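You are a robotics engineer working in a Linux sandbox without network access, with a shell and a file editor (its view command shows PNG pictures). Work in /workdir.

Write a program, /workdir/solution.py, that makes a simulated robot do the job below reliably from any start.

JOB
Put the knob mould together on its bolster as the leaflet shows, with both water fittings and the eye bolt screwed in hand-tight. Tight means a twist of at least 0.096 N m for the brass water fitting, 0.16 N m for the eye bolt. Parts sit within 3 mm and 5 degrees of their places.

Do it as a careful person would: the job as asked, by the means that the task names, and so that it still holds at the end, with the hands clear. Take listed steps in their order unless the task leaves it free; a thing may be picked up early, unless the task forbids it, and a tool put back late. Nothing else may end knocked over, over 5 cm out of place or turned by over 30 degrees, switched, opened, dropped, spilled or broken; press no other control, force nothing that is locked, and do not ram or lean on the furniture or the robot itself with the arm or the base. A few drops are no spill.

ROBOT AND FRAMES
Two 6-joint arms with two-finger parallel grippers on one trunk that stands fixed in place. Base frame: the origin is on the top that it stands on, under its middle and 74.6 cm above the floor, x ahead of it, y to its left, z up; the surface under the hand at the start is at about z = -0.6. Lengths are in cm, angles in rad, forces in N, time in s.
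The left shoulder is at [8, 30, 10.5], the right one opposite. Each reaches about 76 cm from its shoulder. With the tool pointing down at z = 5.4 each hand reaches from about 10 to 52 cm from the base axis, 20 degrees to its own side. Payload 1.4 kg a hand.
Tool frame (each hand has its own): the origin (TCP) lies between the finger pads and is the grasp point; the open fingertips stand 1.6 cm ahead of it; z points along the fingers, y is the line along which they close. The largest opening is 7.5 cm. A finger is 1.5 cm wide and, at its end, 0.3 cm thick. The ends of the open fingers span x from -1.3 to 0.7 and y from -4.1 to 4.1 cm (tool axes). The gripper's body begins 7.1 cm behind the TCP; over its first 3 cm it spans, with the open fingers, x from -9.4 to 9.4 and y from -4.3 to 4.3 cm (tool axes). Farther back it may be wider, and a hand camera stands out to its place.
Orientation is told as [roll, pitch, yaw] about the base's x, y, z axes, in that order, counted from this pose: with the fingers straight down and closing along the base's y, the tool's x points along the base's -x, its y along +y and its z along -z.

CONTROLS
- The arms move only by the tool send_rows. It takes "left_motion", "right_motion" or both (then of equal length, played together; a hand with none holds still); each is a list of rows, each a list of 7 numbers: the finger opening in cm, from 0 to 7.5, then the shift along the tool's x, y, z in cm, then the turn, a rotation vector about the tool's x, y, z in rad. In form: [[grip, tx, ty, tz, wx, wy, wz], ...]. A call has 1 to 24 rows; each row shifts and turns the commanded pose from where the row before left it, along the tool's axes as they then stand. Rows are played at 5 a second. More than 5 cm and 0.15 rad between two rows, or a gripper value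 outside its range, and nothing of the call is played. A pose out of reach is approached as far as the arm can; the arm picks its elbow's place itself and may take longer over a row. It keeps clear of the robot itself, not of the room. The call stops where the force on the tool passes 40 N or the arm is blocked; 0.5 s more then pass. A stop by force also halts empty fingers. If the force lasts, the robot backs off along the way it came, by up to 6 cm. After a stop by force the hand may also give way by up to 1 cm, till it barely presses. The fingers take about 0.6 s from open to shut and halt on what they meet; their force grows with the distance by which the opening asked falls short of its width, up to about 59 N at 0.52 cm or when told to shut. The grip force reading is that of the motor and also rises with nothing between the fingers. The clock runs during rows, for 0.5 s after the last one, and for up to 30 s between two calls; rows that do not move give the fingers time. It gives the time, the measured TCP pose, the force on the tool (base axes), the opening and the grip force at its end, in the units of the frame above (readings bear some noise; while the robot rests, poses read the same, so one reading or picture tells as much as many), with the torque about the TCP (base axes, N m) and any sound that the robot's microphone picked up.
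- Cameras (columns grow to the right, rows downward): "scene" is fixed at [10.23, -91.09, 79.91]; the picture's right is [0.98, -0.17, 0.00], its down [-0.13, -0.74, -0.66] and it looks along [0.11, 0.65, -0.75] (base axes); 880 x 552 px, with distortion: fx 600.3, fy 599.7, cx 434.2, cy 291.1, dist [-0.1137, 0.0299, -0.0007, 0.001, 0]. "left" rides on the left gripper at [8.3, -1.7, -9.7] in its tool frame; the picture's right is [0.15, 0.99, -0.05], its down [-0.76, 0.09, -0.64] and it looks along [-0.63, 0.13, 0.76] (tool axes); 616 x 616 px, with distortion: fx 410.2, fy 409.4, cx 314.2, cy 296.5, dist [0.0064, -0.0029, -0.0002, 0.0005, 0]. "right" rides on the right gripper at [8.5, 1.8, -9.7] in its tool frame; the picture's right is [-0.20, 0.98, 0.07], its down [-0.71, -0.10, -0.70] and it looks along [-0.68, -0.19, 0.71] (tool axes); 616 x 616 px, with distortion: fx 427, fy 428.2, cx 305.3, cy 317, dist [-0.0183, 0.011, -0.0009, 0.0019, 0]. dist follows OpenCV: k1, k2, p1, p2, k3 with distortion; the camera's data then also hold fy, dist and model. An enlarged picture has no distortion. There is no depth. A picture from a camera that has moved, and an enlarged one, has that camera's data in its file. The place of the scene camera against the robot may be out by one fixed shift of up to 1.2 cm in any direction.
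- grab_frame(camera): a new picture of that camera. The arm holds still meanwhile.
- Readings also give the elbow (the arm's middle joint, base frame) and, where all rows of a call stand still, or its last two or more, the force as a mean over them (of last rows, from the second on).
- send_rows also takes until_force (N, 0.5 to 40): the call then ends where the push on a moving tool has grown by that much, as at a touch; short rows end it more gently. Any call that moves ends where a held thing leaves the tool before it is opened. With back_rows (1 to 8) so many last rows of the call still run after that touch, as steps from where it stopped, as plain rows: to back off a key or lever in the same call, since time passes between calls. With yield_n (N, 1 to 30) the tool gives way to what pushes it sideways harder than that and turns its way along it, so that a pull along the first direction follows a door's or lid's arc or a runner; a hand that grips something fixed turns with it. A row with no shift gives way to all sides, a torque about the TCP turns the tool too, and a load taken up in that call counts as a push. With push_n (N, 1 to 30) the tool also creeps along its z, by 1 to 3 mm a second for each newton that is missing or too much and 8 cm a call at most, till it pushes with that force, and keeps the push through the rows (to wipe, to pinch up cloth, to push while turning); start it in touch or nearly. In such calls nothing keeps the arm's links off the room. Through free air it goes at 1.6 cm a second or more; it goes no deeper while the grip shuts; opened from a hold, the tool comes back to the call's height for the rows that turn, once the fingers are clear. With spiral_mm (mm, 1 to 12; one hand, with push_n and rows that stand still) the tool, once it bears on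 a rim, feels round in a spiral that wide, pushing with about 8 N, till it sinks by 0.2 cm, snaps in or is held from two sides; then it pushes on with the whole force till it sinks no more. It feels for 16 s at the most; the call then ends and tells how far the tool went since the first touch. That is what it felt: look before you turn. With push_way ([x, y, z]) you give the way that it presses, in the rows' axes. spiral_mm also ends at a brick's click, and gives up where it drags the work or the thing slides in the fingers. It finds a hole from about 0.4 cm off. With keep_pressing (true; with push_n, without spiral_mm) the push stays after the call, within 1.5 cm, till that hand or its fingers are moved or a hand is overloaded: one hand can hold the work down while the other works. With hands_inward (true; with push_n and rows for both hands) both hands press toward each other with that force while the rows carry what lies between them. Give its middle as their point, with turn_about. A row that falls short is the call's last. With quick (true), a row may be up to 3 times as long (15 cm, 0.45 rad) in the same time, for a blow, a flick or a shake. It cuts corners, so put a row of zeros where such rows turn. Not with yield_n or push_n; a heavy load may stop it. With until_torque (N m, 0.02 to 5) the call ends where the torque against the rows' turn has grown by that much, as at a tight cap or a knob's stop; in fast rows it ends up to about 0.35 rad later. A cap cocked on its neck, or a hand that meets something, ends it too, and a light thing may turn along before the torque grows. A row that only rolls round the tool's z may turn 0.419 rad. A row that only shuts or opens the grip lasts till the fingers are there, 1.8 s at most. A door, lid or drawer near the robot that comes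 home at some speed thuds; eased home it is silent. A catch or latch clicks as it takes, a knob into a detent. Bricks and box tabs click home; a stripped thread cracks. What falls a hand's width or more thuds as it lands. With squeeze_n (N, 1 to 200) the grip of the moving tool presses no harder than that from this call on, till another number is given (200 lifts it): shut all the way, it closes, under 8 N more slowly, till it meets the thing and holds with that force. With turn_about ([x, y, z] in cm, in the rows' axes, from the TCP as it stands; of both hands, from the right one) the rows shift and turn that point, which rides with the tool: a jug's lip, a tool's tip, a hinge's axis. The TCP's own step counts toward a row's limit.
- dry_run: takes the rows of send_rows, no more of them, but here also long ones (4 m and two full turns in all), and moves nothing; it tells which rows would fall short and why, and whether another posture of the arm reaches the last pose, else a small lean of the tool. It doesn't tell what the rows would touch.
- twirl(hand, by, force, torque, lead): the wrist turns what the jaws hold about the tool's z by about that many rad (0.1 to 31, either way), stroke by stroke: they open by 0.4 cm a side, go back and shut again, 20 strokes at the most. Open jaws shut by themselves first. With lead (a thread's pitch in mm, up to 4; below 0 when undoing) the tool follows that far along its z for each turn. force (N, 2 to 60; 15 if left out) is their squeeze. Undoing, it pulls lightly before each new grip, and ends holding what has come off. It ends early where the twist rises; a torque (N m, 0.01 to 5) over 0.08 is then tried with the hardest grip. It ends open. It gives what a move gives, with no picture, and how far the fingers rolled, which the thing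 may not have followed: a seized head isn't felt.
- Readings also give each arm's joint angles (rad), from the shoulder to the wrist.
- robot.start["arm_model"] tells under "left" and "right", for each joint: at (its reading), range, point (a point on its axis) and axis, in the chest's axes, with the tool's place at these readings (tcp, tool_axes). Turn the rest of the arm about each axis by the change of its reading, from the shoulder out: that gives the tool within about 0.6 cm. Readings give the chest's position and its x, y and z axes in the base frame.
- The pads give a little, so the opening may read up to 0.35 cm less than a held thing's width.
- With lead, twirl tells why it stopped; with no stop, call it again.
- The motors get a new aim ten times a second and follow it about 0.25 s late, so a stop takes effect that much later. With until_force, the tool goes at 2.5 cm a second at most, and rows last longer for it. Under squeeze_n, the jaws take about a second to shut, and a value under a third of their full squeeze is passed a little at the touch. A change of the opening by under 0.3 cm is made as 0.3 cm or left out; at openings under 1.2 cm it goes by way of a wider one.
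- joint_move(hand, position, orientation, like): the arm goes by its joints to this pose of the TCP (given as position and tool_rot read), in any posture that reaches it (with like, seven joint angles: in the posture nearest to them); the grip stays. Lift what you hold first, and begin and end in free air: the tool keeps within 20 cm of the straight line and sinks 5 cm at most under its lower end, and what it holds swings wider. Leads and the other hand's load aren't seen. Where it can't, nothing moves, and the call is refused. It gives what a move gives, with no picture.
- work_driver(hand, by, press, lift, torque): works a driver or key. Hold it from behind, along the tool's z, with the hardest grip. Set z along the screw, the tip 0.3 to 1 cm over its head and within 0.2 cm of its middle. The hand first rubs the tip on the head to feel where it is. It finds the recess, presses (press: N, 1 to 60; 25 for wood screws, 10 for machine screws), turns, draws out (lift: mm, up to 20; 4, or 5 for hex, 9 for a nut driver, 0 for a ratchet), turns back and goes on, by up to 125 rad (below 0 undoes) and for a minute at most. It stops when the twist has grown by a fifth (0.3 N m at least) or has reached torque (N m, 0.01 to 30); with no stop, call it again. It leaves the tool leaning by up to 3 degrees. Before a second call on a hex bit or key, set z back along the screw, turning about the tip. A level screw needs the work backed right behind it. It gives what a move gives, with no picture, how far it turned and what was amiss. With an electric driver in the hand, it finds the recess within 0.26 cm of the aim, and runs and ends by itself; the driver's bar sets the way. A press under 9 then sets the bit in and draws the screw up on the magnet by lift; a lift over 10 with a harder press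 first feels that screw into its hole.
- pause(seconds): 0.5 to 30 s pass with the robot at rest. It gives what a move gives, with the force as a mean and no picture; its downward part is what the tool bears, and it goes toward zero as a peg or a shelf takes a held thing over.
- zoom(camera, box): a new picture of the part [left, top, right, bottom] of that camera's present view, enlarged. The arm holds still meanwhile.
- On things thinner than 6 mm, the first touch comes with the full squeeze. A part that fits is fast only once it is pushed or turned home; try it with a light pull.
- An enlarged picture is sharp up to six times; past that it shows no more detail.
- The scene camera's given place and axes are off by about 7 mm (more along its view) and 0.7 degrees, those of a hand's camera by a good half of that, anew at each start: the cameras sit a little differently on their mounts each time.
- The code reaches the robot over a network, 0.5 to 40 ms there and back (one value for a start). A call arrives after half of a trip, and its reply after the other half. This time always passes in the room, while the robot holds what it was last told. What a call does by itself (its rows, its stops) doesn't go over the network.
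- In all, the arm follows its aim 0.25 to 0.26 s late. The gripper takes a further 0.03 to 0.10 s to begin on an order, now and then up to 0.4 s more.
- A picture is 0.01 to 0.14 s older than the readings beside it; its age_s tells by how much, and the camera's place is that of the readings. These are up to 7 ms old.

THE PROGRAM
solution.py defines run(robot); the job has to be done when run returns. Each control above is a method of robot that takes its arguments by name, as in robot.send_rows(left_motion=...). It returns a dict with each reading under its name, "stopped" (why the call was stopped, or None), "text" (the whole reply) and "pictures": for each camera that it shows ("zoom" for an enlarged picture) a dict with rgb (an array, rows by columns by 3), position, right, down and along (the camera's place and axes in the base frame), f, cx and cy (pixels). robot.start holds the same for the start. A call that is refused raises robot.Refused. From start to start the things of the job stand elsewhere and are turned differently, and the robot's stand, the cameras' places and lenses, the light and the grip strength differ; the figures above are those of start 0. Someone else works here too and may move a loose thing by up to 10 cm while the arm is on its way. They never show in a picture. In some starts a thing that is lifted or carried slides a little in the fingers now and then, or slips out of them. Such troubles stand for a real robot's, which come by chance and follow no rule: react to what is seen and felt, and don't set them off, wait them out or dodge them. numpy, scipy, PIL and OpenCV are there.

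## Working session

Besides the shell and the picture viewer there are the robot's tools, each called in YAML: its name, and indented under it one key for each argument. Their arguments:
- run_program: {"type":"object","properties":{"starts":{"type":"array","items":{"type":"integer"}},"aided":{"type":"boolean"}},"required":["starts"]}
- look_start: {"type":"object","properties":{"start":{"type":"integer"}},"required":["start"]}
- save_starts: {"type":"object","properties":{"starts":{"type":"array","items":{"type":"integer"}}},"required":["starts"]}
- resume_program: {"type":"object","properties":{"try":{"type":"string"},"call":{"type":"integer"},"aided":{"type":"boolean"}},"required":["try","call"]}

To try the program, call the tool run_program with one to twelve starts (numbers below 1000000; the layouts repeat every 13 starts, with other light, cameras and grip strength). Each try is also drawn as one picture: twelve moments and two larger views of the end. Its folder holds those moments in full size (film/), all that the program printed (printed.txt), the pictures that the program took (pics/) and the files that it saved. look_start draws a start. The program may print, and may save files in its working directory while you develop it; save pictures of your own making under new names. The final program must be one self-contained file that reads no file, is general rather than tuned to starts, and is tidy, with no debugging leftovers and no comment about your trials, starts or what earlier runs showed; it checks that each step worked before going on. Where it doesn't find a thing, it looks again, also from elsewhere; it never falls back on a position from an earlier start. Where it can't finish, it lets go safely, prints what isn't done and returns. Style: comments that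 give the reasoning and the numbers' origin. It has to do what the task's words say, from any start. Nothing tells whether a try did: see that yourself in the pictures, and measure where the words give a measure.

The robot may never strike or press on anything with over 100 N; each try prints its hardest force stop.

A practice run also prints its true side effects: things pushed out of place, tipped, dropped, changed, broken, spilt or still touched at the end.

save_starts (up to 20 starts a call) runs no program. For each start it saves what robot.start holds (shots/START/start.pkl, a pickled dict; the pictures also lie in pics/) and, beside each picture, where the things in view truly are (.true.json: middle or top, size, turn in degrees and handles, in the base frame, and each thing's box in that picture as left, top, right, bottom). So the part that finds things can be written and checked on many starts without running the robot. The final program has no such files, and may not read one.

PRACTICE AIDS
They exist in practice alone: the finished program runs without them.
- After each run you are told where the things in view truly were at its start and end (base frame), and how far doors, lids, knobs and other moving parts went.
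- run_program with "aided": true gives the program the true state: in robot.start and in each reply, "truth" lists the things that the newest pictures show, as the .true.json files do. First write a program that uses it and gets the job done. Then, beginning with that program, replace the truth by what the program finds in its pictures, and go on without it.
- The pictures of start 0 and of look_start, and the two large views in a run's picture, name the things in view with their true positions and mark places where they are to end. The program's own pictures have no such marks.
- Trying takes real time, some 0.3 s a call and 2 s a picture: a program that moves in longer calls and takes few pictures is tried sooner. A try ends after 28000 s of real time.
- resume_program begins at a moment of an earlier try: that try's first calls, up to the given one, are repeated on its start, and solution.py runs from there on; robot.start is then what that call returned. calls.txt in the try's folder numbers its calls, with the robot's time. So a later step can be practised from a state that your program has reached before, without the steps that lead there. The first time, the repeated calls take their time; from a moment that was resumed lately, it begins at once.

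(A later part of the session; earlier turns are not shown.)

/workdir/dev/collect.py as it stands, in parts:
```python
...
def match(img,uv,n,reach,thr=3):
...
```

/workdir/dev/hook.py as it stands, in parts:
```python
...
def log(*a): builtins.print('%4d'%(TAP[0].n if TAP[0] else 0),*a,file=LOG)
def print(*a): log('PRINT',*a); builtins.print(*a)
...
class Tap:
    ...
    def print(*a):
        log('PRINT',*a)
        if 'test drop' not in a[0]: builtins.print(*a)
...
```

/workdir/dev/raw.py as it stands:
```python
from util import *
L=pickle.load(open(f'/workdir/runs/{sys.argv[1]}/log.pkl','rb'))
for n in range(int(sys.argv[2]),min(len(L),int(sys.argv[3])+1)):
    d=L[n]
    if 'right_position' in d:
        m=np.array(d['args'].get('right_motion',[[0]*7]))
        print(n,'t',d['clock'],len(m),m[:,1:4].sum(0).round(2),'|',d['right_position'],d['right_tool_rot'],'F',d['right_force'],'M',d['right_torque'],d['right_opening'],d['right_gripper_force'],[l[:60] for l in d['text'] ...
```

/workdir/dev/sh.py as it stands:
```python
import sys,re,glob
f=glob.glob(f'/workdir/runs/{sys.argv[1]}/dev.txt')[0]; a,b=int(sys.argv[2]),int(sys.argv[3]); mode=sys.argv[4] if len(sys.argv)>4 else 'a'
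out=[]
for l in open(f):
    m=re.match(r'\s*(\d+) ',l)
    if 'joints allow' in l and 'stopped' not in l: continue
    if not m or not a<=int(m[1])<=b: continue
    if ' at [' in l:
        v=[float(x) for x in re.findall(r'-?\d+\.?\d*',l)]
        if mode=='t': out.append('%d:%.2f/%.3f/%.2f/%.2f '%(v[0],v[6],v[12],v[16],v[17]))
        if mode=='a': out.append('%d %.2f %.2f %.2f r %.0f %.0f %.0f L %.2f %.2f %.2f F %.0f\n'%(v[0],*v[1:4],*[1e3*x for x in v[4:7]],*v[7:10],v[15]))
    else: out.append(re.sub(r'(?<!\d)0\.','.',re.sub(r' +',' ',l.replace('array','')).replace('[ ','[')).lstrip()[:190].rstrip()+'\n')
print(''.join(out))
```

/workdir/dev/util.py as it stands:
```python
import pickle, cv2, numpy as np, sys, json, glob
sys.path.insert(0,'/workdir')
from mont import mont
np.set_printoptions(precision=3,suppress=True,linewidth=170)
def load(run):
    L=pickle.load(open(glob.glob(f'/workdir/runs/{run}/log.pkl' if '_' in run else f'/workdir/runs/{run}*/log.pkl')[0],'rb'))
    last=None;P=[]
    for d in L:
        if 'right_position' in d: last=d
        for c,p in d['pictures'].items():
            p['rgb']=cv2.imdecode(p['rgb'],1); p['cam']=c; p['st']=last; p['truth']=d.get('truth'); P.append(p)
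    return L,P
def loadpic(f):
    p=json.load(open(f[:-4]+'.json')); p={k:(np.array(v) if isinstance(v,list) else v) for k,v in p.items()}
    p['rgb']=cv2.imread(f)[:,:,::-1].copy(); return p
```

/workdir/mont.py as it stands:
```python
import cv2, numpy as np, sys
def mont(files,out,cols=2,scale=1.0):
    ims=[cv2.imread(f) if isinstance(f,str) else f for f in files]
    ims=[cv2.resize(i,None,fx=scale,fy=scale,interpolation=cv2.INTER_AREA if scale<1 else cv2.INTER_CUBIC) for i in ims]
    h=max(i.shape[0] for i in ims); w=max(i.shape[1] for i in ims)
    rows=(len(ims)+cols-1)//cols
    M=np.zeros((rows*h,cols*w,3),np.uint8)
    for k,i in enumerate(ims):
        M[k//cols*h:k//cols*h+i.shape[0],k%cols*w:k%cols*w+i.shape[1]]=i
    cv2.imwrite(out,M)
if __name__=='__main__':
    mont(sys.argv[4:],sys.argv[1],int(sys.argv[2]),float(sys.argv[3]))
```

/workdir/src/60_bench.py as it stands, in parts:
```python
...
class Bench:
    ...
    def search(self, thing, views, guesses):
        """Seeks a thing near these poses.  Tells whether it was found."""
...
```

run_program:
  starts: [2,9]
  aided: true

```text
start 2: the program ran to its end; ended at 8275 s after 4167 calls; force stops 2, the hardest at 51 N; side effects: none; picture: runs/025_start2/film.png
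truly, at the start (base frame, cm): thick guide pillar middle [25.2, -6.5, 3.2], turned -85.0 degrees; thin guide pillar middle [19.4, -7.0, 2.9], turned -85.0 degrees; round knob core middle [31.6, 4.7, 1.7], turned -102.0 degrees; oblong cap core middle [29.8, -9.8, 1.7], turned 15.0 degrees; cavity plate middle [14.7, -46.3, 1.2], turned -105.0 degrees; sprue bush middle [30.6, -38.1, 2.3], turned -85.0 degrees; locating ring middle [37.4, -54.8, 0.5], turned -70.0 degrees; brass water fitting middle [24.7, -0.8, 2.2], turned -85.0 degrees; brass water fitting middle [18.9, -1.3, 2.2], turned -85.0 degrees; eye bolt middle [31.1, -43.4, 4.2], turned -85.0 degrees; leaflet middle [47.9, -22.2, 12.2], turned -80.0 degrees; crate middle [33.4, 32.3, 3.3], turned 6.0 degrees; mould bolster middle [28.2, -22.4, 1.6], turned -85.0 degrees; crate middle [63.2, 30.7, 5.9], turned -80.0 degrees
truly, at the end (base frame, cm): thick guide pillar middle [34.4, -8.4, 0.6], turned -29.0 degrees; thin guide pillar middle [23.1, -11.0, 1.4], turned -4.0 degrees; round knob core middle [28.2, -20.2, 2.9], turned -86.0 degrees; oblong cap core middle [28.6, -25.0, 2.9], turned 94.0 degrees; cavity plate middle [21.4, -42.5, 1.2], turned -102.0 degrees; sprue bush middle [30.5, -38.1, 2.3], turned -96.0 degrees; locating ring middle [37.1, -54.7, 0.5], turned -70.0 degrees; brass water fitting middle [18.4, -17.7, 0.7], turned 13.0 degrees; brass water fitting middle [27.0, -12.3, 0.7], turned 68.0 degrees; eye bolt middle [33.4, -22.3, 5.3], turned -83.0 degrees; crate middle [33.4, 32.3, 3.3], turned 6.0 degrees; mould bolster middle [28.4, -22.6, 1.6], turned -86.0 degrees; crate middle [63.2, 30.7, 5.9], turned -80.0 degrees; crate middle [37.2, -75.4, 3.3], turned 25.0 degrees
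thick pillar: it is not where it was seen.
The thick pillar: it is not where it was seen.
The thick pillar: it is not where it was seen.
The thick pillar: it is not where it was seen.
The thick pillar: it is not where it was seen.
FAILED the thick pillar could not be seated
The thin pillar: it is not where it was seen.
The thin pillar: it is not where it was seen.
The thin pillar: it is not where it was seen.
The thin pillar: it is not where it was seen.
The thin pillar: it is not where it was seen.
The thin pillar: it is not where it was seen.
The thin pillar: it is not where it was seen.
The thin pillar: it is not where it was seen.
The thin pillar: it is not where it was seen.
FAILED the thin pillar could not be seated
The cavity plate: the fingers did not get hold of it.
The cavity plate: the fingers did not get hold of it.
The cavity plate: the fingers did not get hold of it.
The cavity plate: the fingers did not get hold of it.
The cavity plate: the fingers did not get hold of it.
The cavity plate: the fingers did not get hold of it.
The cavity plate: the fingers did not get hold of it.
The cavity plate: the fingers did not get hold of it.
The cavity plate: the fingers did not get hold of it.
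The cavity plate: the fingers did not get hold of it.
FAILED the cavity plate could not be seated
The sprue bush: the fingers did not get hold of it.
The sprue bush: the fingers did not get hold of it.
The sprue bush: the fingers did not get hold of it.
The sprue bush: the fingers did not get hold of it.
The sprue bush: the fingers did not get hold of it.
The sprue bush: the fingers did not get hold of it.
The sprue bush: the fingers did not get hold of it.
The sprue bush: the fingers did not get hold of it.
The sprue bush: the fingers did not get hold of it.
The sprue bush: the fingers did not get hold of it.
FAILED the sprue bush could not be seated
The locating ring: the fingers did not get hold of it.
The locating ring: the fingers did not get hold of it.
The locating ring: the fingers did not get hold of it.
The locating ring: the fingers did not get hold of it.
The locating ring: the fingers did not get hold of it.
The locating ring: the fingers did not get hold of it.
The locating ring: the fingers did not get hold of it.
The locating ring: the fingers did not get hold of it.
The locating ring: the fingers did not get hold of it.
The locating ring: the fingers did not get hold of it.
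FAILED the locating ring could not be seated
The mould is put together.

start 9: the program ran to its end; ended at 2954 s after 1757 calls; force stops 0; side effects: none; picture: runs/025_start9/film.png
truly, at the start (base frame, cm): thick guide pillar middle [30.0, -5.7, 3.2], turned -85.0 degrees; thin guide pillar middle [23.7, -6.3, 2.8], turned -85.0 degrees; round knob core middle [35.9, 1.8, 1.5], turned -98.0 degrees; oblong cap core middle [38.6, -5.7, 1.5], turned 35.0 degrees; cavity plate middle [17.0, -37.5, 1.0], turned -90.0 degrees; sprue bush middle [35.3, -36.8, 2.2], turned -85.0 degrees; locating ring middle [26.0, -51.8, 0.2], turned -73.0 degrees; brass water fitting middle [29.4, 0.6, 2.1], turned -85.0 degrees; brass water fitting middle [23.1, 0.0, 2.1], turned -85.0 degrees; eye bolt middle [35.8, -42.6, 4.3], turned -85.0 degrees; crate middle [39.9, 31.2, 3.3], turned -13.0 degrees; crate middle [69.5, 31.3, 5.1], turned -83.0 degrees; crate middle [49.3, -71.1, 3.3], turned -8.0 degrees; mould bolster middle [34.1, -22.9, 1.4], turned -80.0 degrees
truly, at the end (base frame, cm): thick guide pillar middle [33.1, -16.9, 4.3], turned -148.0 degrees; thin guide pillar middle [35.1, -29.0, 3.9], turned 156.0 degrees; round knob core middle [35.9, 1.8, 1.5], turned -98.0 degrees; oblong cap core middle [11.2, -1.1, 1.1], turned 81.0 degrees; cavity plate middle [28.2, -35.6, 3.7], turned -88.0 degrees; sprue bush middle [36.7, -35.7, 4.0], turned -121.0 degrees; locating ring middle [34.1, -22.9, 3.9], turned 14.0 degrees; brass water fitting middle [33.5, -20.4, 2.0], turned -32.0 degrees; brass water fitting middle [27.8, -18.7, 4.4], turned 160.0 degrees; crate middle [39.9, 31.2, 3.3], turned -13.0 degrees; mould bolster middle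 [34.1, -22.9, 1.4], turned -80.0 degrees; crate middle [69.5, 31.3, 5.1], turned -83.0 degrees; leaflet middle [63.0, -17.9, 12.1], turned -69.0 degrees
The IN water fitting: it is not seen in the fingers.
The IN water fitting: it is not seen in the fingers.
The OUT water fitting: it is not where it was seen.
The OUT water fitting: it is not where it was seen.
FAILED the OUT water fitting was not found
The eye bolt: the fingers did not get hold of it.
The eye bolt: the fingers did not get hold of it.
The eye bolt: the fingers did not get hold of it.
The eye bolt: the fingers did not get hold of it.
The eye bolt: the fingers did not get hold of it.
The eye bolt: the fingers did not get hold of it.
The eye bolt: the fingers did not get hold of it.
The eye bolt: the fingers did not get hold of it.
FAILED the eye bolt could not be seated
The round core: the fingers did not get hold of it.
The round core: the fingers did not get hold of it.
The round core: the fingers did not get hold of it.
The round core: the fingers did not get hold of it.
The round core: the fingers did not get hold of it.
The round core: the fingers did not get hold of it.
The round core: the fingers did not get hold of it.
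The round core: the fingers did not get hold of it.
The round core: the fingers did not get hold of it.
The round core: the fingers did not get hold of it.
FAILED the round core could not be seated
The oblong core: the fingers did not get hold of it.
The oblong core: out of reach.
The oblong core: out of reach.
The oblong core: out of reach.
The oblong core: out of reach.
The oblong core: it is not where it was seen.
The oblong core: out of reach.
The oblong core: out of reach.
FAILED the oblong core could not be seated
The thin pillar: the fingers did not get hold of it.
The thin pillar: the fingers did not get hold of it.
FAILED the cavity plate was not found
The sprue bush: it is out of reach.
The sprue bush: it is out of reach.
The sprue bush: it is out of reach.
The sprue bush: it is out of reach.
The sprue bush: it is out of reach.
The sprue bush: it is out of reach.
The sprue bush: it is out of reach.
The sprue bush: it is out of reach.
The sprue bush: it is out of reach.
FAILED the sprue bush could not be seated
The locating ring: the fingers did not get hold of it.
The mould is put together.
```

```bash
cd /workdir; sed -i "/if 'test drop' not in a\[0\]/d" dev/hook.py; cat > dev/ov.py <<'E'
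import sys,re,pickle
run=sys.argv[1]; mx=int(sys.argv[2]) if len(sys.argv)>2 else 14; only=sys.argv[3:]
L=pickle.load(open(f'/workdir/runs/{run}/log.pkl','rb')); k=99; name=''
def tr(n):
    key={'IN':'brass','OUT':'brass'}.get(name,name)
    for m in range(n,max(n-10,0),-1):
        t=[t for t in L[m].get('truth') or [] if key in t['name']]
        if t: t=max(t,key=lambda t:t['tilt']); return 'T(%g %g %g t%d)'%(*t['centre'],t['tilt'])
    return 'T()'
for l in open(f'/workdir/runs/{run}/dev.txt'):
    m=re.match(r'\s*(\d+) +(\S+) ?(.*)',l)
    if not m: continue
    n,w,r=int(m[1]),m[2],m[3]; v=[float(x) for x in re.findall(r'-?\d+\.\d*',r)]; o=None
    if w=='=====': name=r.split()[0]; k=0 if not only or name in only else 99; o='\n%s@%d'%(name,n)
    elif w=='DROP': o='DROP@%d z%.0f'%(n,v[2])
    elif w=='search' and name: o='%d search(%s) %s'%(n,' '.join('%.1f'%x for x in v[:3]),tr(n))
    elif w=='refind': o='rf%.0f'%(100*v[-1])
    elif w=='regard': o='rg%.0f'%(100*v[-2])
    elif w=='grasp': o='G%.2f'%v[-2]
    elif w=='grip' and (v[-1]>35 or 'False' in r): o='grip@%d %.2f/%.2f'%(n,v[0],v[1])
    elif w=='--' and r in('start','set_down'): o=r
    elif w=='PRINT' and 'test drop' not in r: o='!%d'%n+r.split(':')[-1][:28]
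    elif w in('DONE','FAILED') and (not only or name in only): print(w,n,end=' ')
    if o:
        k+=1
        if k<=mx: print(o,end=' ')
print()
E
python dev/ov.py 025_start2 17; python dev/ov.py 025_start9 22
```

```text
IN@35 G0.00 rf59 rf59 grip@46 1.50/1.65 rg47 start DROP@55 z7 69 search(17.3 -16.0 0.8) T(18.9 -17.7 0.7 t90) G0.94 rf57 rf51 !79 the force on the tool passe G0.94 rf54 rf53 !98 the fingers did not get hol FAILED 228 
OUT@228 G0.00 rf61 rf62 grip@243 1.54/1.65 rg57 start DROP@250 z10 264 search() T(18.4 -17.7 0.7 t90) 280 search(39.2 0.0 0.9) T(18.4 -17.7 0.7 t90) G0.69 rf5 296 search() T(18.4 -17.7 0.7 t90) 312 search() T(18.4 -17.7 0.7 t90) 328 search(30.7 -43.1 3.5) T(18.4 -17.7 0.7 t90) G0.69 rf12 FAILED 1014 
eye@1014 G0.00 rf28 1028 search(29.8 -43.4 1.6) T(31 -43.5 4.2 t0) G0.00 rf67 rf74 grip@1040 0.70/0.78 rg62 start DROP@1046 z9 1060 search(33.0 -32.8 -0.1) T(34.2 -32.9 2.4 t0) G0.00 rf54 rf55 grip@1069 0.70/0.78 rg71 DONE 1102 
round@1102 G0.00 rf52 rf55 grip@1121 2.38/2.42 rg59 start DROP@1127 z12 1141 search(32.5 5.2 1.7) T(35.5 4.8 1.3 t90) G1.71 rf33 rf37 grip@1159 2.83/2.93 rg39 set_down G0.96 rf62 DONE 1258 
oblong@1258 G0.00 rf60 rf71 grip@1274 2.45/2.52 rg72 start DROP@1281 z13 1295 search(27.3 -25.4 2.6) T(30.9 -21.3 5.3 t62) G0.10 rf28 1309 search(26.9 -24.6 1.3) T(30.9 -21.3 5.3 t62) G0.00 rf42 rf38 !1323 the fingers did not get hol G0.10 FAILED 1516 
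thick@1516 G0.00 rf68 rf70 grip@1529 1.44/1.55 rg75 start DROP@1536 z11 1550 search() T(34.4 -8.4 0.6 t90) 1566 search(26.9 -17.1 1.8) T(34.4 -8.4 0.6 t90) G0.00 rf13 1580 search() T(34.4 -8.4 0.6 t90) 1596 search(26.9 -17.2 1.6) T(34.4 -8.4 0.6 t90) G0.00 rf15 1610 search() T(34.4 -8.4 0.6 t90) FAILED 2561 
thin@2561 G0.00 rf77 rf77 grip@2577 1.12/1.26 rg79 start DROP@2584 z14 2598 search(18.2 -6.8 0.2) T(23.1 -11 1.4 t70) G0.00 rf20 2612 search() T(23.1 -11 1.4 t70) 2628 search(27.5 -28.1 3.0) T(23.1 -11 1.4 t70) G0.00 rf61 rf17 2646 search() T(23.1 -11 1.4 t70) FAILED 3584 
cavity@3584 G0.00 rf49 rf6 3604 search(20.1 -42.3 -0.0) T(21.4 -42.4 1.2 t0) G0.00 rf48 rf49 !3619 the fingers did not get hol G0.00 rf54 rf54 !3637 the fingers did not get hol G0.40 rf50 rf50 !3656 the fingers did not get hol FAILED 3788 
sprue@3788 G0.00 rf62 rf65 !3802 the fingers did not get hol G0.00 rf68 rf57 !3819 the fingers did not get hol G0.00 rf66 rf62 !3836 the fingers did not get hol G0.00 rf66 rf56 !3853 the fingers did not get hol FAILED 3962 
locating@3962 G0.00 rf89 rf74 !3979 the fingers did not get hol G0.30 rf78 rf70 !3999 the fingers did not get hol G0.00 rf79 rf73 !4019 the fingers did not get hol G0.30 rf79 rf78 !4039 the fingers did not get hol FAILED 4165 

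IN@35 G0.00 rf56 rf54 grip@44 1.68/1.81 rg43 start DROP@53 z7 !56 it is not seen in the finge !59 it is not seen in the finge rg30 start rg35 rg35 DONE 86 
OUT@86 G0.00 rf56 rf54 grip@98 1.68/1.81 rg42 start DROP@106 z10 120 search(22.5 -7.3 1.9) T(33.1 -20.9 2.4 t46) G1.26 rf12 134 search() T(33.1 -20.9 2.4 t46) 150 search(30.2 -31.4 3.5) T(33.1 -20.9 2.4 t46) G0.99 rf6 165 search(34.5 -47.3 0.1) T(33.1 -20.9 2.4 t46) G1.21 rf2 180 search(31.6 -30.9 4.0) T(33.1 -20.9 2.4 t46) G1.09 rf5 195 search(40.1 -45.0 0.2) T(33.1 -20.9 2.4 t46) FAILED 409 
eye@409 G0.00 rf54 rf58 grip@424 0.76/0.85 rg58 start DROP@430 z9 444 search() T(46 -30.7 0.4 t101) 460 search() T(46 -30.7 0.4 t101) 476 search(44.8 -28.0 0.6) T(46 -30.7 0.4 t101) G1.16 rf38 rf42 grip@493 3.66/3.80 rg47 set_down G0.89 rf54 rf59 !531 the fingers did not get hol G0.89 FAILED 688 
round@688 G0.00 rf45 rf50 !705 the fingers did not get hol G0.00 rf44 rf52 !725 the fingers did not get hol G0.00 rf52 rf53 !745 the fingers did not get hol G0.00 rf49 rf47 !765 the fingers did not get hol G0.00 rf55 rf54 !786 the fingers did not get hol G0.00 FAILED 891 
oblong@891 G0.00 rf63 rf66 !909 the fingers did not get hol G0.00 rf49 rf56 grip@930 2.69/2.77 rg61 start DROP@938 z12 952 search(30.2 -13.7 1.0) T(31.3 -11 1.1 t90) G1.81 rf41 rf49 grip@965 3.13/3.23 rg39 set_down G1.29 !987 out of reach. G1.29 FAILED 1137 
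thick@1137 G0.00 rf63 rf64 grip@1147 1.59/1.71 rg70 start DROP@1155 z11 1169 search(31.4 -13.1 -0.7) T(32.1 -12.7 2.9 t0) G0.00 rf48 rf53 grip@1177 1.59/1.71 rg62 start rg70 rg71 DONE 1218 
thin@1218 G0.00 rf68 rf70 grip@1231 1.24/1.39 rg70 start DROP@1238 z13 1252 search(23.1 -7.0 -0.5) T(29.3 -11.9 2.5 t0) G0.00 rf15 1266 search() T(29.3 -11.9 2.5 t0) 1282 search() T(29.3 -11.9 2.5 t0) 1298 search(36.7 -38.8 -0.0) T(29.3 -11.9 2.5 t0) G1.26 rf52 rf56 !1314 the fingers did not get hol G1.26 rf44 rf57 !1332 the fingers did not get hol DONE 1482 
cavity@1482 G0.00 rf49 rf44 grip@1494 5.80/5.86 rg48 start DROP@1502 z11 1516 search() T(29 -35.4 3.7 t20) 1532 search() T(29 -35.4 3.7 t20) 1548 search() T(29 -35.4 3.7 t20) FAILED 1548 
sprue@1548 G0.00 rf54 rf53 grip@1560 2.81/2.98 rg59 start DROP@1567 z13 1581 search(33.2 -27.4 4.3) T(36.3 -35.7 4 t71) G0.89 rf21 1596 search() T(36.3 -35.7 4 t71) 1612 search(36.8 -67.0 0.5) T(36.3 -35.7 4 t71) G0.81 rf11 1629 search(33.2 -80.3 0.7) T(36.3 -35.7 4 t71) !1629 it is out of reach. !1632 it is out of reach. !1635 it is out of reach. !1638 it is out of reach. !1641 it is out of reach. !1644 it is out of reach. FAILED 1656 
locating@1656 G0.00 rf72 rf73 grip@1668 5.29/5.54 rg69 start DROP@1675 z11 1689 search(34.8 -33.8 3.5) T(35.5 -33.2 4.5 t14) G0.00 rf64 rf60 !1703 the fingers did not get hol G0.00 rf76 rf73 grip@1715 5.34/5.54 rg67 start rg71 rg68 DONE 1755 !1755The mould is put together. 
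```

```bash
cd /workdir; python dev/sh.py 025_start2 69 84 n | cut -c1-260; cd dev; python raw.py 025_start2 76 82; cd ..; grep -h "\[send" runs/025_start2/dev.txt | cut -c1-250 | head -12; grep -h "\[send" runs/025_start9/dev.txt | cut -c1-200 | head -8; python dev/sh.py 025_start9 494 532 n | grep -v -e "--" | cut -c1-150; python mont.py v/a.png 4 0.55 $(ls runs/025_start2/d007*refind.jpg | tail -1) $(ls runs/025_start9/d04[89]*refind.jpg | tail -1) $(ls runs/025_start9/d049*regard.jpg | tail -1) $(ls runs/025_start9/d052*refind.jpg | tail -1)
```

```text
69 search IN water fitting [17.317 -16.016 .845 1.569 .17 .172]
69 -- take
69 grasp [.421 -.469 2.633 .797 .961 -1.342] lean .94 1.8987827197653162
69 -- travel
73 refind True [-.079 .035 .021 -.001 .005 .009] share .57/224
77 refind True [-.172 -.082 -.233 -.007 .009 .002] share .51/220
79 [send_rows] ['stops so far: 1, the hardest at 51 N', 'stopped in row 2 (right hand): the force on the tool passed its limit at 51 N (the readings are from after the stop); the commanded p
79 !! play stopped in row 2 (right hand): the force on the tool passed its limit at 51 N (the readings are from after the stop); the commanded pose is now the measured one
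79 !! take stopped in row 2 (right hand): the force on the tool passed its limit at 51 N (the readings are from after the stop); the commanded pose is now the measured one
79 PRINT The IN water fitting: stopped in row 2 (right hand): the force on the tool passed its limit at 51 N (the readings are from after the stop); the commanded pose is now the measured on
79 -- back_off
80 [send_rows] ['stops so far: 1, the hardest at 51 N']
81 [send_rows] ['stops so far: 1, the hardest at 51 N']
82 [send_rows] ['stops so far: 1, the hardest at 51 N']
82 -- take
82 grasp [.429 -.472 2.642 .795 .965 -1.347] lean .94 1.8986127950491667
82 -- travel
83 [send_rows] ['stops so far: 1, the hardest at 51 N']
84 [send_rows] ['stops so far: 1, the hardest at 51 N']

76 t 141.5 1 [ 0.12  0.19 -0.02] | [19.09, -17.41, 4.97] [-0.07, -0.642, 1.85] F [-3.5, -7.8, 24.6] M [0.0, -0.31, -0.13] 3.46 0.1 
78 t 142.9 2 [ 0.24 -0.27  0.66] | [19.28, -17.07, 4.76] [-0.08, -0.663, 1.848] F [-6.0, -11.8, 28.8] M [-0.01, -0.31, -0.17] 3.43 0.0 
79 t 143.8 2 [1.13 0.58 0.94] | [19.44, -16.84, 5.2] [-0.08, -0.681, 1.847] F [-0.5, 0.9, 1.6] M [-0.01, 0.0, -0.01] 3.5 0.2 ['stops so far: 1, the hardest at 51 N', 'stopped in row 2 (right hand): the force on the tool passed ']
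80 t 145.0 2 [0. 0. 0.] | [19.29, -16.9, 5.23] [-0.077, -0.682, 1.843] F [0.5, 0.2, 2.3] M [-0.01, 0.01, -0.01] 4.38 0.0 ['stops so far: 1, the hardest at 51 N']
81 t 147.4 9 [-3.78 -0.38 -4.68] | [19.33, -16.91, 10.49] [-0.072, -0.668, 1.845] F [-0.1, -0.9, -0.2] M [-0.02, -0.01, 0.03] 4.38 0.1 ['stops so far: 1, the hardest at 51 N']
82 t 148.5 2 [0. 0. 0.] | [19.25, -16.96, 10.48] [-0.065, -0.669, 1.838] F [0.5, -0.7, -0.3] M [-0.01, -0.01, 0.01] 7.49 0.1 ['stops so far: 1, the hardest at 51 N']
  79    [send_rows] ['stops so far: 1, the hardest at 51 N', 'stopped in row 2 (right hand): the force on the tool passed its limit at 51 N (the readings are from after the stop); the commanded pose is now the measured one']
  80    [send_rows] ['stops so far: 1, the hardest at 51 N']
  81    [send_rows] ['stops so far: 1, the hardest at 51 N']
  82    [send_rows] ['stops so far: 1, the hardest at 51 N']
  83    [send_rows] ['stops so far: 1, the hardest at 51 N']
  84    [send_rows] ['stops so far: 1, the hardest at 51 N']
  85    [send_rows] ['stops so far: 1, the hardest at 51 N']
  87    [send_rows] ['stops so far: 1, the hardest at 51 N']
  88    [send_rows] ['stops so far: 1, the hardest at 51 N']
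  89    [send_rows] ['stops so far: 1, the hardest at 51 N']
  91    [send_rows] ['stops so far: 1, the hardest at 51 N']
  92    [send_rows] ['stops so far: 1, the hardest at 51 N']
 987    [send_rows] ["right hand out of reach, approached as far as the arm can: row 24 (row 24: the arm would meet the robot's body; short by 0.0 cm and 0.122 rad)"]
 997    [send_rows] ["right hand out of reach, approached as far as the arm can: row 1 (row 1: the arm would meet the robot's body; short by 1.1 cm and 0.017 rad)"]
1008    [send_rows] ["right hand out of reach, approached as far as the arm can: row 5 (row 5: the arm would meet the robot's body; short by 0.5 cm and 0.0 rad)"]
1019    [send_rows] ["right hand out of reach, approached as far as the arm can: row 5 (row 5: the arm would meet the robot's body; short by 0.4 cm and 0.0 rad)"]
1125    [send_rows] ["right hand out of reach, approached as far as the arm can: row 3 (row 3: the arm would meet the robot's body; short by 0.4 cm and 0.0 rad)"]
1134    [send_rows] ["right hand out of reach, approached as far as the arm can: row 4 (row 4: the arm would meet the robot's body; short by 0.6 cm and 0.0 rad)"]
494 lift 2.50 lead .58 F -2 3.66
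495 lift 5.07 lead .39 F -1 3.66
496 regard [.045 .05 .014 -.047 -. . ] share .47/161 op 3.66
514 grasp [-1.707 .417 1.864 1.191 .779 -2.004] lean .89 3.803743213217496
519 refind True [.554 -.955 -.327 .013 .014 .029] share .54/117
523 refind True [.103 -.039 .152 . -.004 . ] share .59/107
531 !! take the fingers did not get hold of it
531 PRINT The eye bolt: the fingers did not get hold of it.
```

View /workdir/v/a.png

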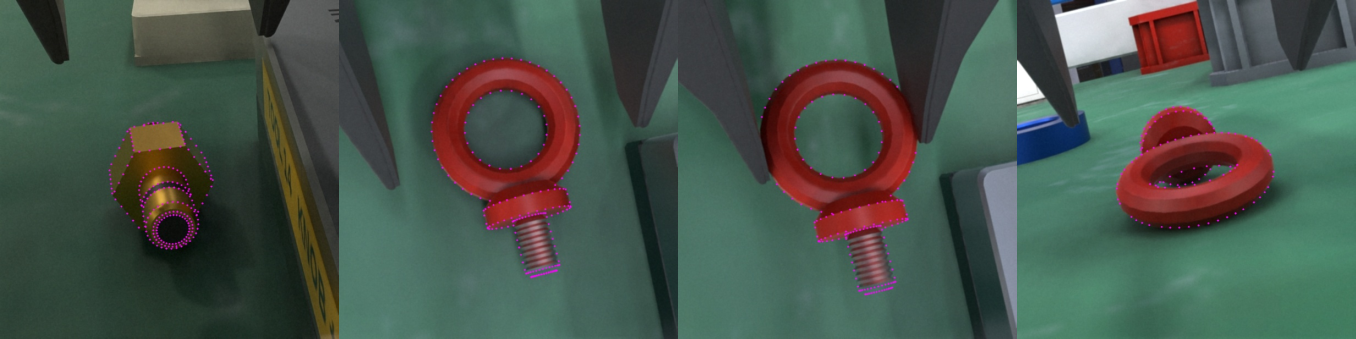

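```bash
cd /workdir; wc -l src/*; cat src/00_head.py src/50_arm.py
```

```text
  103 src/00_head.py
  122 src/10_shape.py
  197 src/20_parts.py
  201 src/30_view.py
   79 src/40_kin.py
  154 src/50_arm.py
  331 src/60_bench.py
  378 src/70_job.py
 1565 total
"""Assembles the knob mould on its bolster, with the right arm.

Lengths are in cm, angles in rad.  A "pose" is a 4 x 4 matrix.
"""
from contextlib import suppress

import cv2
import numpy as np
from scipy.optimize import least_squares
from scipy.spatial import ConvexHull
from scipy.spatial.transform import Rotation

PI = np.pi
DEG = PI / 180


class Trouble(Exception):
    """A step did not work out."""


class Lost(Trouble):
    """A thing is nowhere to be seen, so it is no use trying again."""


# ------------------------------------------------------------------------------------- poses

DOWN = np.diag([-1.0, 1.0, -1.0, 1.0])      # the tool's axes at roll = pitch = yaw = 0


def pose(place=(0, 0, 0), turn=(0, 0, 0)):
    """The pose with this origin and this rotation vector."""
    out = np.eye(4)
    out[:3, :3] = cv2.Rodrigues(np.array(turn, float))[0]
    out[:3, 3] = place
    return out


def at(x=0.0, y=0.0, z=0.0, yaw=0.0):
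    return pose((x, y, z), (0, 0, yaw))


def raised(frame, height):
    return at(z=height) @ frame


def from_six(six):
    return pose(six[:3], six[3:])


def to_six(frame):
    return np.r_[frame[:3, 3], Rotation.from_matrix(frame[:3, :3]).as_rotvec()]


def inv(frame):
    out = np.eye(4)
    out[:3, :3] = frame[:3, :3].T
    out[:3, 3] = -frame[:3, 3] @ frame[:3, :3]
    return out


def carry(frame, points):
    return np.asarray(points, float) @ frame[:3, :3].T + frame[:3, 3]


def gap(start, end):
    """Shift and rotation vector, both in the outer axes, that take start to end."""
    turn = Rotation.from_matrix(end[:3, :3] @ start[:3, :3].T).as_rotvec()
    return np.r_[end[:3, 3] - start[:3, 3], turn]


def nudged(frame, six):
    """The inverse of gap: frame, shifted and turned about its own origin in the outer axes."""
    out = pose(turn=six[3:]) @ frame
    out[:3, 3] = frame[:3, 3] + six[:3]
    return out


def wrap(angle, period=2 * PI):
    return (angle + period / 2) % period - period / 2


def yaw_of(frame):
    return np.arctan2(-frame[0, 1], frame[1, 1])


def tilt_of(frame):
    return np.arccos(np.clip(frame[2, 2], -1, 1))


def norm(vectors):
    return np.linalg.norm(vectors, axis=-1)


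def unit(vectors):
    return vectors / np.maximum(norm(vectors), 1e-9)[..., None]


def square(count, pitch):
    """A level grid of count by count points about the origin."""
    ticks = (np.arange(count) - (count - 1) / 2) * pitch
    return np.array([(x, y, 0) for x in ticks for y in ticks])


# --------------------------------------------------------------------------------------- arm

WIDE = 7.5                          # the fingers' largest opening
MOST_LEAD = np.array([0.8, 0.8, 1.2, 0.04, 0.04, 0.04])     # friction and load hold the tool back by less


def camera_pose(picture):
    axes = np.array([picture["right"], picture["down"], picture["along"]]).T
    return pose(picture["position"], Rotation.from_matrix(axes).as_rotvec())


class Arm:
    """The right arm with its camera.  All poses are true ones, as far as Kinematics knows them."""

    def __init__(self, robot):
        self.robot = robot
        self.kin = Kinematics(robot.start)
        self.note(robot.start)
        self.aim = self.joints      # the commanded joints; the soft arm trails them
        self.grip = WIDE
        self.lens = View(robot.start["pictures"]["right"], np.eye(4))
        self.told_mount = inv(self.kin.forward(self.joints, False)) @ camera_pose(robot.start["pictures"]["right"])
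        self.mount = self.told_mount

    def note(self, reply):
        read = pose(reply["right_position"], Rotation.from_euler("xyz", reply["right_tool_rot"]).as_rotvec()) @ DOWN
        coarse = np.array(reply["right_joint angles"])[JOINTS]
        fine = self.kin.inverse(read, False, coarse)        # the pose is told with more digits
        self.joints = coarse if fine is None else fine
        self.opening, self.squeeze = reply["right_opening"], reply["right_gripper_force"]
        self.force, self.torque = np.array(reply["right_force"]), np.array(reply["right_torque"])

    @property
    def tool(self):
        return self.kin.forward(self.joints)

    @property
    def aimed(self):
        return self.kin.forward(self.aim)

    def play(self, path, **options):
        """Sends the arm through a list of joint angles, a row each.  Tells whether a torque ended it."""
        for first in range(0, len(path), 24):
            piece = list(path[first:first + 24])
            frames = [self.kin.forward(joints, False) for joints in [self.aim] + piece]
            rows = [[float(self.grip), *to_six(inv(a) @ b).tolist()] for a, b in zip(frames, frames[1:])]
            reply = self.robot.send_rows(right_motion=rows, **options)
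            self.note(reply)
            stopped = reply["stopped"] or ("out of reach" if "out of reach" in reply["text"] else None)
            self.aim = self.joints if stopped else piece[-1]        # a stop resets the command
            if stopped and "torque" not in stopped:
                raise Trouble(stopped)
            if stopped:
                return True
        return False

    def wait(self, seconds):
        self.note(self.robot.pause(seconds=seconds))

    def within_reach(self, frame):
        """That pose, leant outward as far as the wrist needs to get there."""
        bearing = self.kin.bearing(frame[:3, 3])
        for lean in np.arange(0, 1.0, 0.05):
            leant = nudged(frame, np.r_[0, 0, 0, lean * np.sin(bearing), -lean * np.cos(bearing), 0])
            if self.kin.reaches(leant, 0.01):
                return leant
        raise Trouble("the arm does not reach there")

    def solve(self, frames):
        path = [self.aim]
        for frame in frames:
            joints = self.kin.inverse(frame, near=path[-1])
            if self.kin.slack(joints) < min(0, self.kin.slack(self.aim)):
                raise Trouble("the arm does not reach there")
            rows = int(norm(gap(self.kin.forward(path[-1]), frame)[3:]) / 0.14) + 1     # a row may turn by 0.15
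            path.extend(np.linspace(path[-1], joints, rows + 1)[1:])
        return path[1:]

    def slide(self, target, step=1.5):
        """Takes the command there in a straight line, by at most step a row."""
        start = self.aimed
        way = gap(start, target)
        count = int(max(norm(way[:3]) / step, norm(way[3:]) / 0.12)) + 1
        self.play(self.solve([nudged(start, way * (n + 1) / count) for n in range(count)]))

    def rise(self, height, step=0.7):
        self.slide(self.within_reach(raised(self.aimed, height)), step)

    def rolled(self, angle):
        """The command, turned clockwise about the upright through the tool."""
        return at(*self.tool[:3, 3], -angle) @ at(*-self.tool[:3, 3]) @ self.aimed

    def roll_room(self, way):
        """How far the hand can still turn clockwise (way 1) or back (way -1)."""
        angle, joints = -0.04, self.aim
        while self.kin.slack(joints) > min(0.03, self.kin.slack(self.aim) - 0.001):
            angle += 0.04
            joints = self.kin.inverse(self.rolled(way * (angle + 0.04)), near=joints)
        return angle

    def roll(self, angle, pitch=0.0, **options):
        angles = np.linspace(0, angle, int(abs(angle) / 0.12) + 2)[1:]
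        return self.play(self.solve([raised(self.rolled(a), -pitch * a / (2 * PI)) for a in angles]), **options)

    def swing(self, target):
        """Takes the command there in an arc round the arm's foot.  The hand turns as it would with
        all joints going evenly, so the wrist stays in its range."""
        kin, end = self.kin, self.kin.inverse(target)
        if kin.slack(end) < 0:
            raise Trouble("the arm does not reach there")
        spots = [(kin.radius(point), kin.bearing(point), point[2]) for point in (self.aimed[:3, 3], target[:3, 3])]
        count = int(max(norm(gap(self.aimed, target)[:3]) / 2.7, np.abs(end - self.aim).max() / 0.12)) + 2
        frames = [kin.forward(joints) for joints in np.linspace(self.aim, end, count)]
        for frame, spot in zip(frames, np.linspace(*spots, count)):
            frame[:3, 3] = kin.polar(*spot)
        self.play(self.solve([self.within_reach(frame) for frame in frames[1:]]))

    def settle(self, target, within=0.04, tries=7):
        """Moves the command on till the tool itself is there: the joints stick and trail it.
        Tells whether it got there; else something is in its way."""
        for _ in range(tries):
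            miss = gap(self.tool, target)
            if norm(miss[:2]) < within and abs(miss[2]) < 1.5 * within and norm(miss[3:]) < 0.2 * within:
                break
            lead = np.clip(gap(target, self.aimed) + 0.9 * miss, -MOST_LEAD, MOST_LEAD)
            self.slide(nudged(target, lead))
        return norm(gap(self.tool, target)[:3]) < 0.35

    def fingers(self, opening, **options):
        self.grip = min(opening, WIDE)
        self.play([self.aim] * 2, **options)

    def hand(self):
        """What hides part of every picture."""
        return [(shape, inv(self.mount)) for shape in (fingers_shape(self.opening), BODY)]

    def look(self, around=None, radius=0.0):
        """A picture of the hand's camera; with around, an enlarged one of the ball about that point."""
        if around is None:
            picture = self.robot.grab_frame(camera="right")["pictures"]["right"]
        else:
            self.lens.eye = self.tool @ self.mount
            half = np.clip(radius * self.lens.pixels_per_cm(around), 55, self.lens.size.min() / 2)
            middle = np.clip(self.lens.project(around), half, self.lens.size - half)
            box = np.r_[middle - half, middle + half].astype(int).tolist()
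            picture = self.robot.zoom(camera="right", box=box)["pictures"]["zoom"]
        joints = self.kin.inverse(camera_pose(picture) @ inv(self.told_mount), False, self.joints)
        self.joints = self.joints if joints is None else joints
        view = View(picture, self.tool @ self.mount, self.hand())
        view.joints = self.joints
        return view
```

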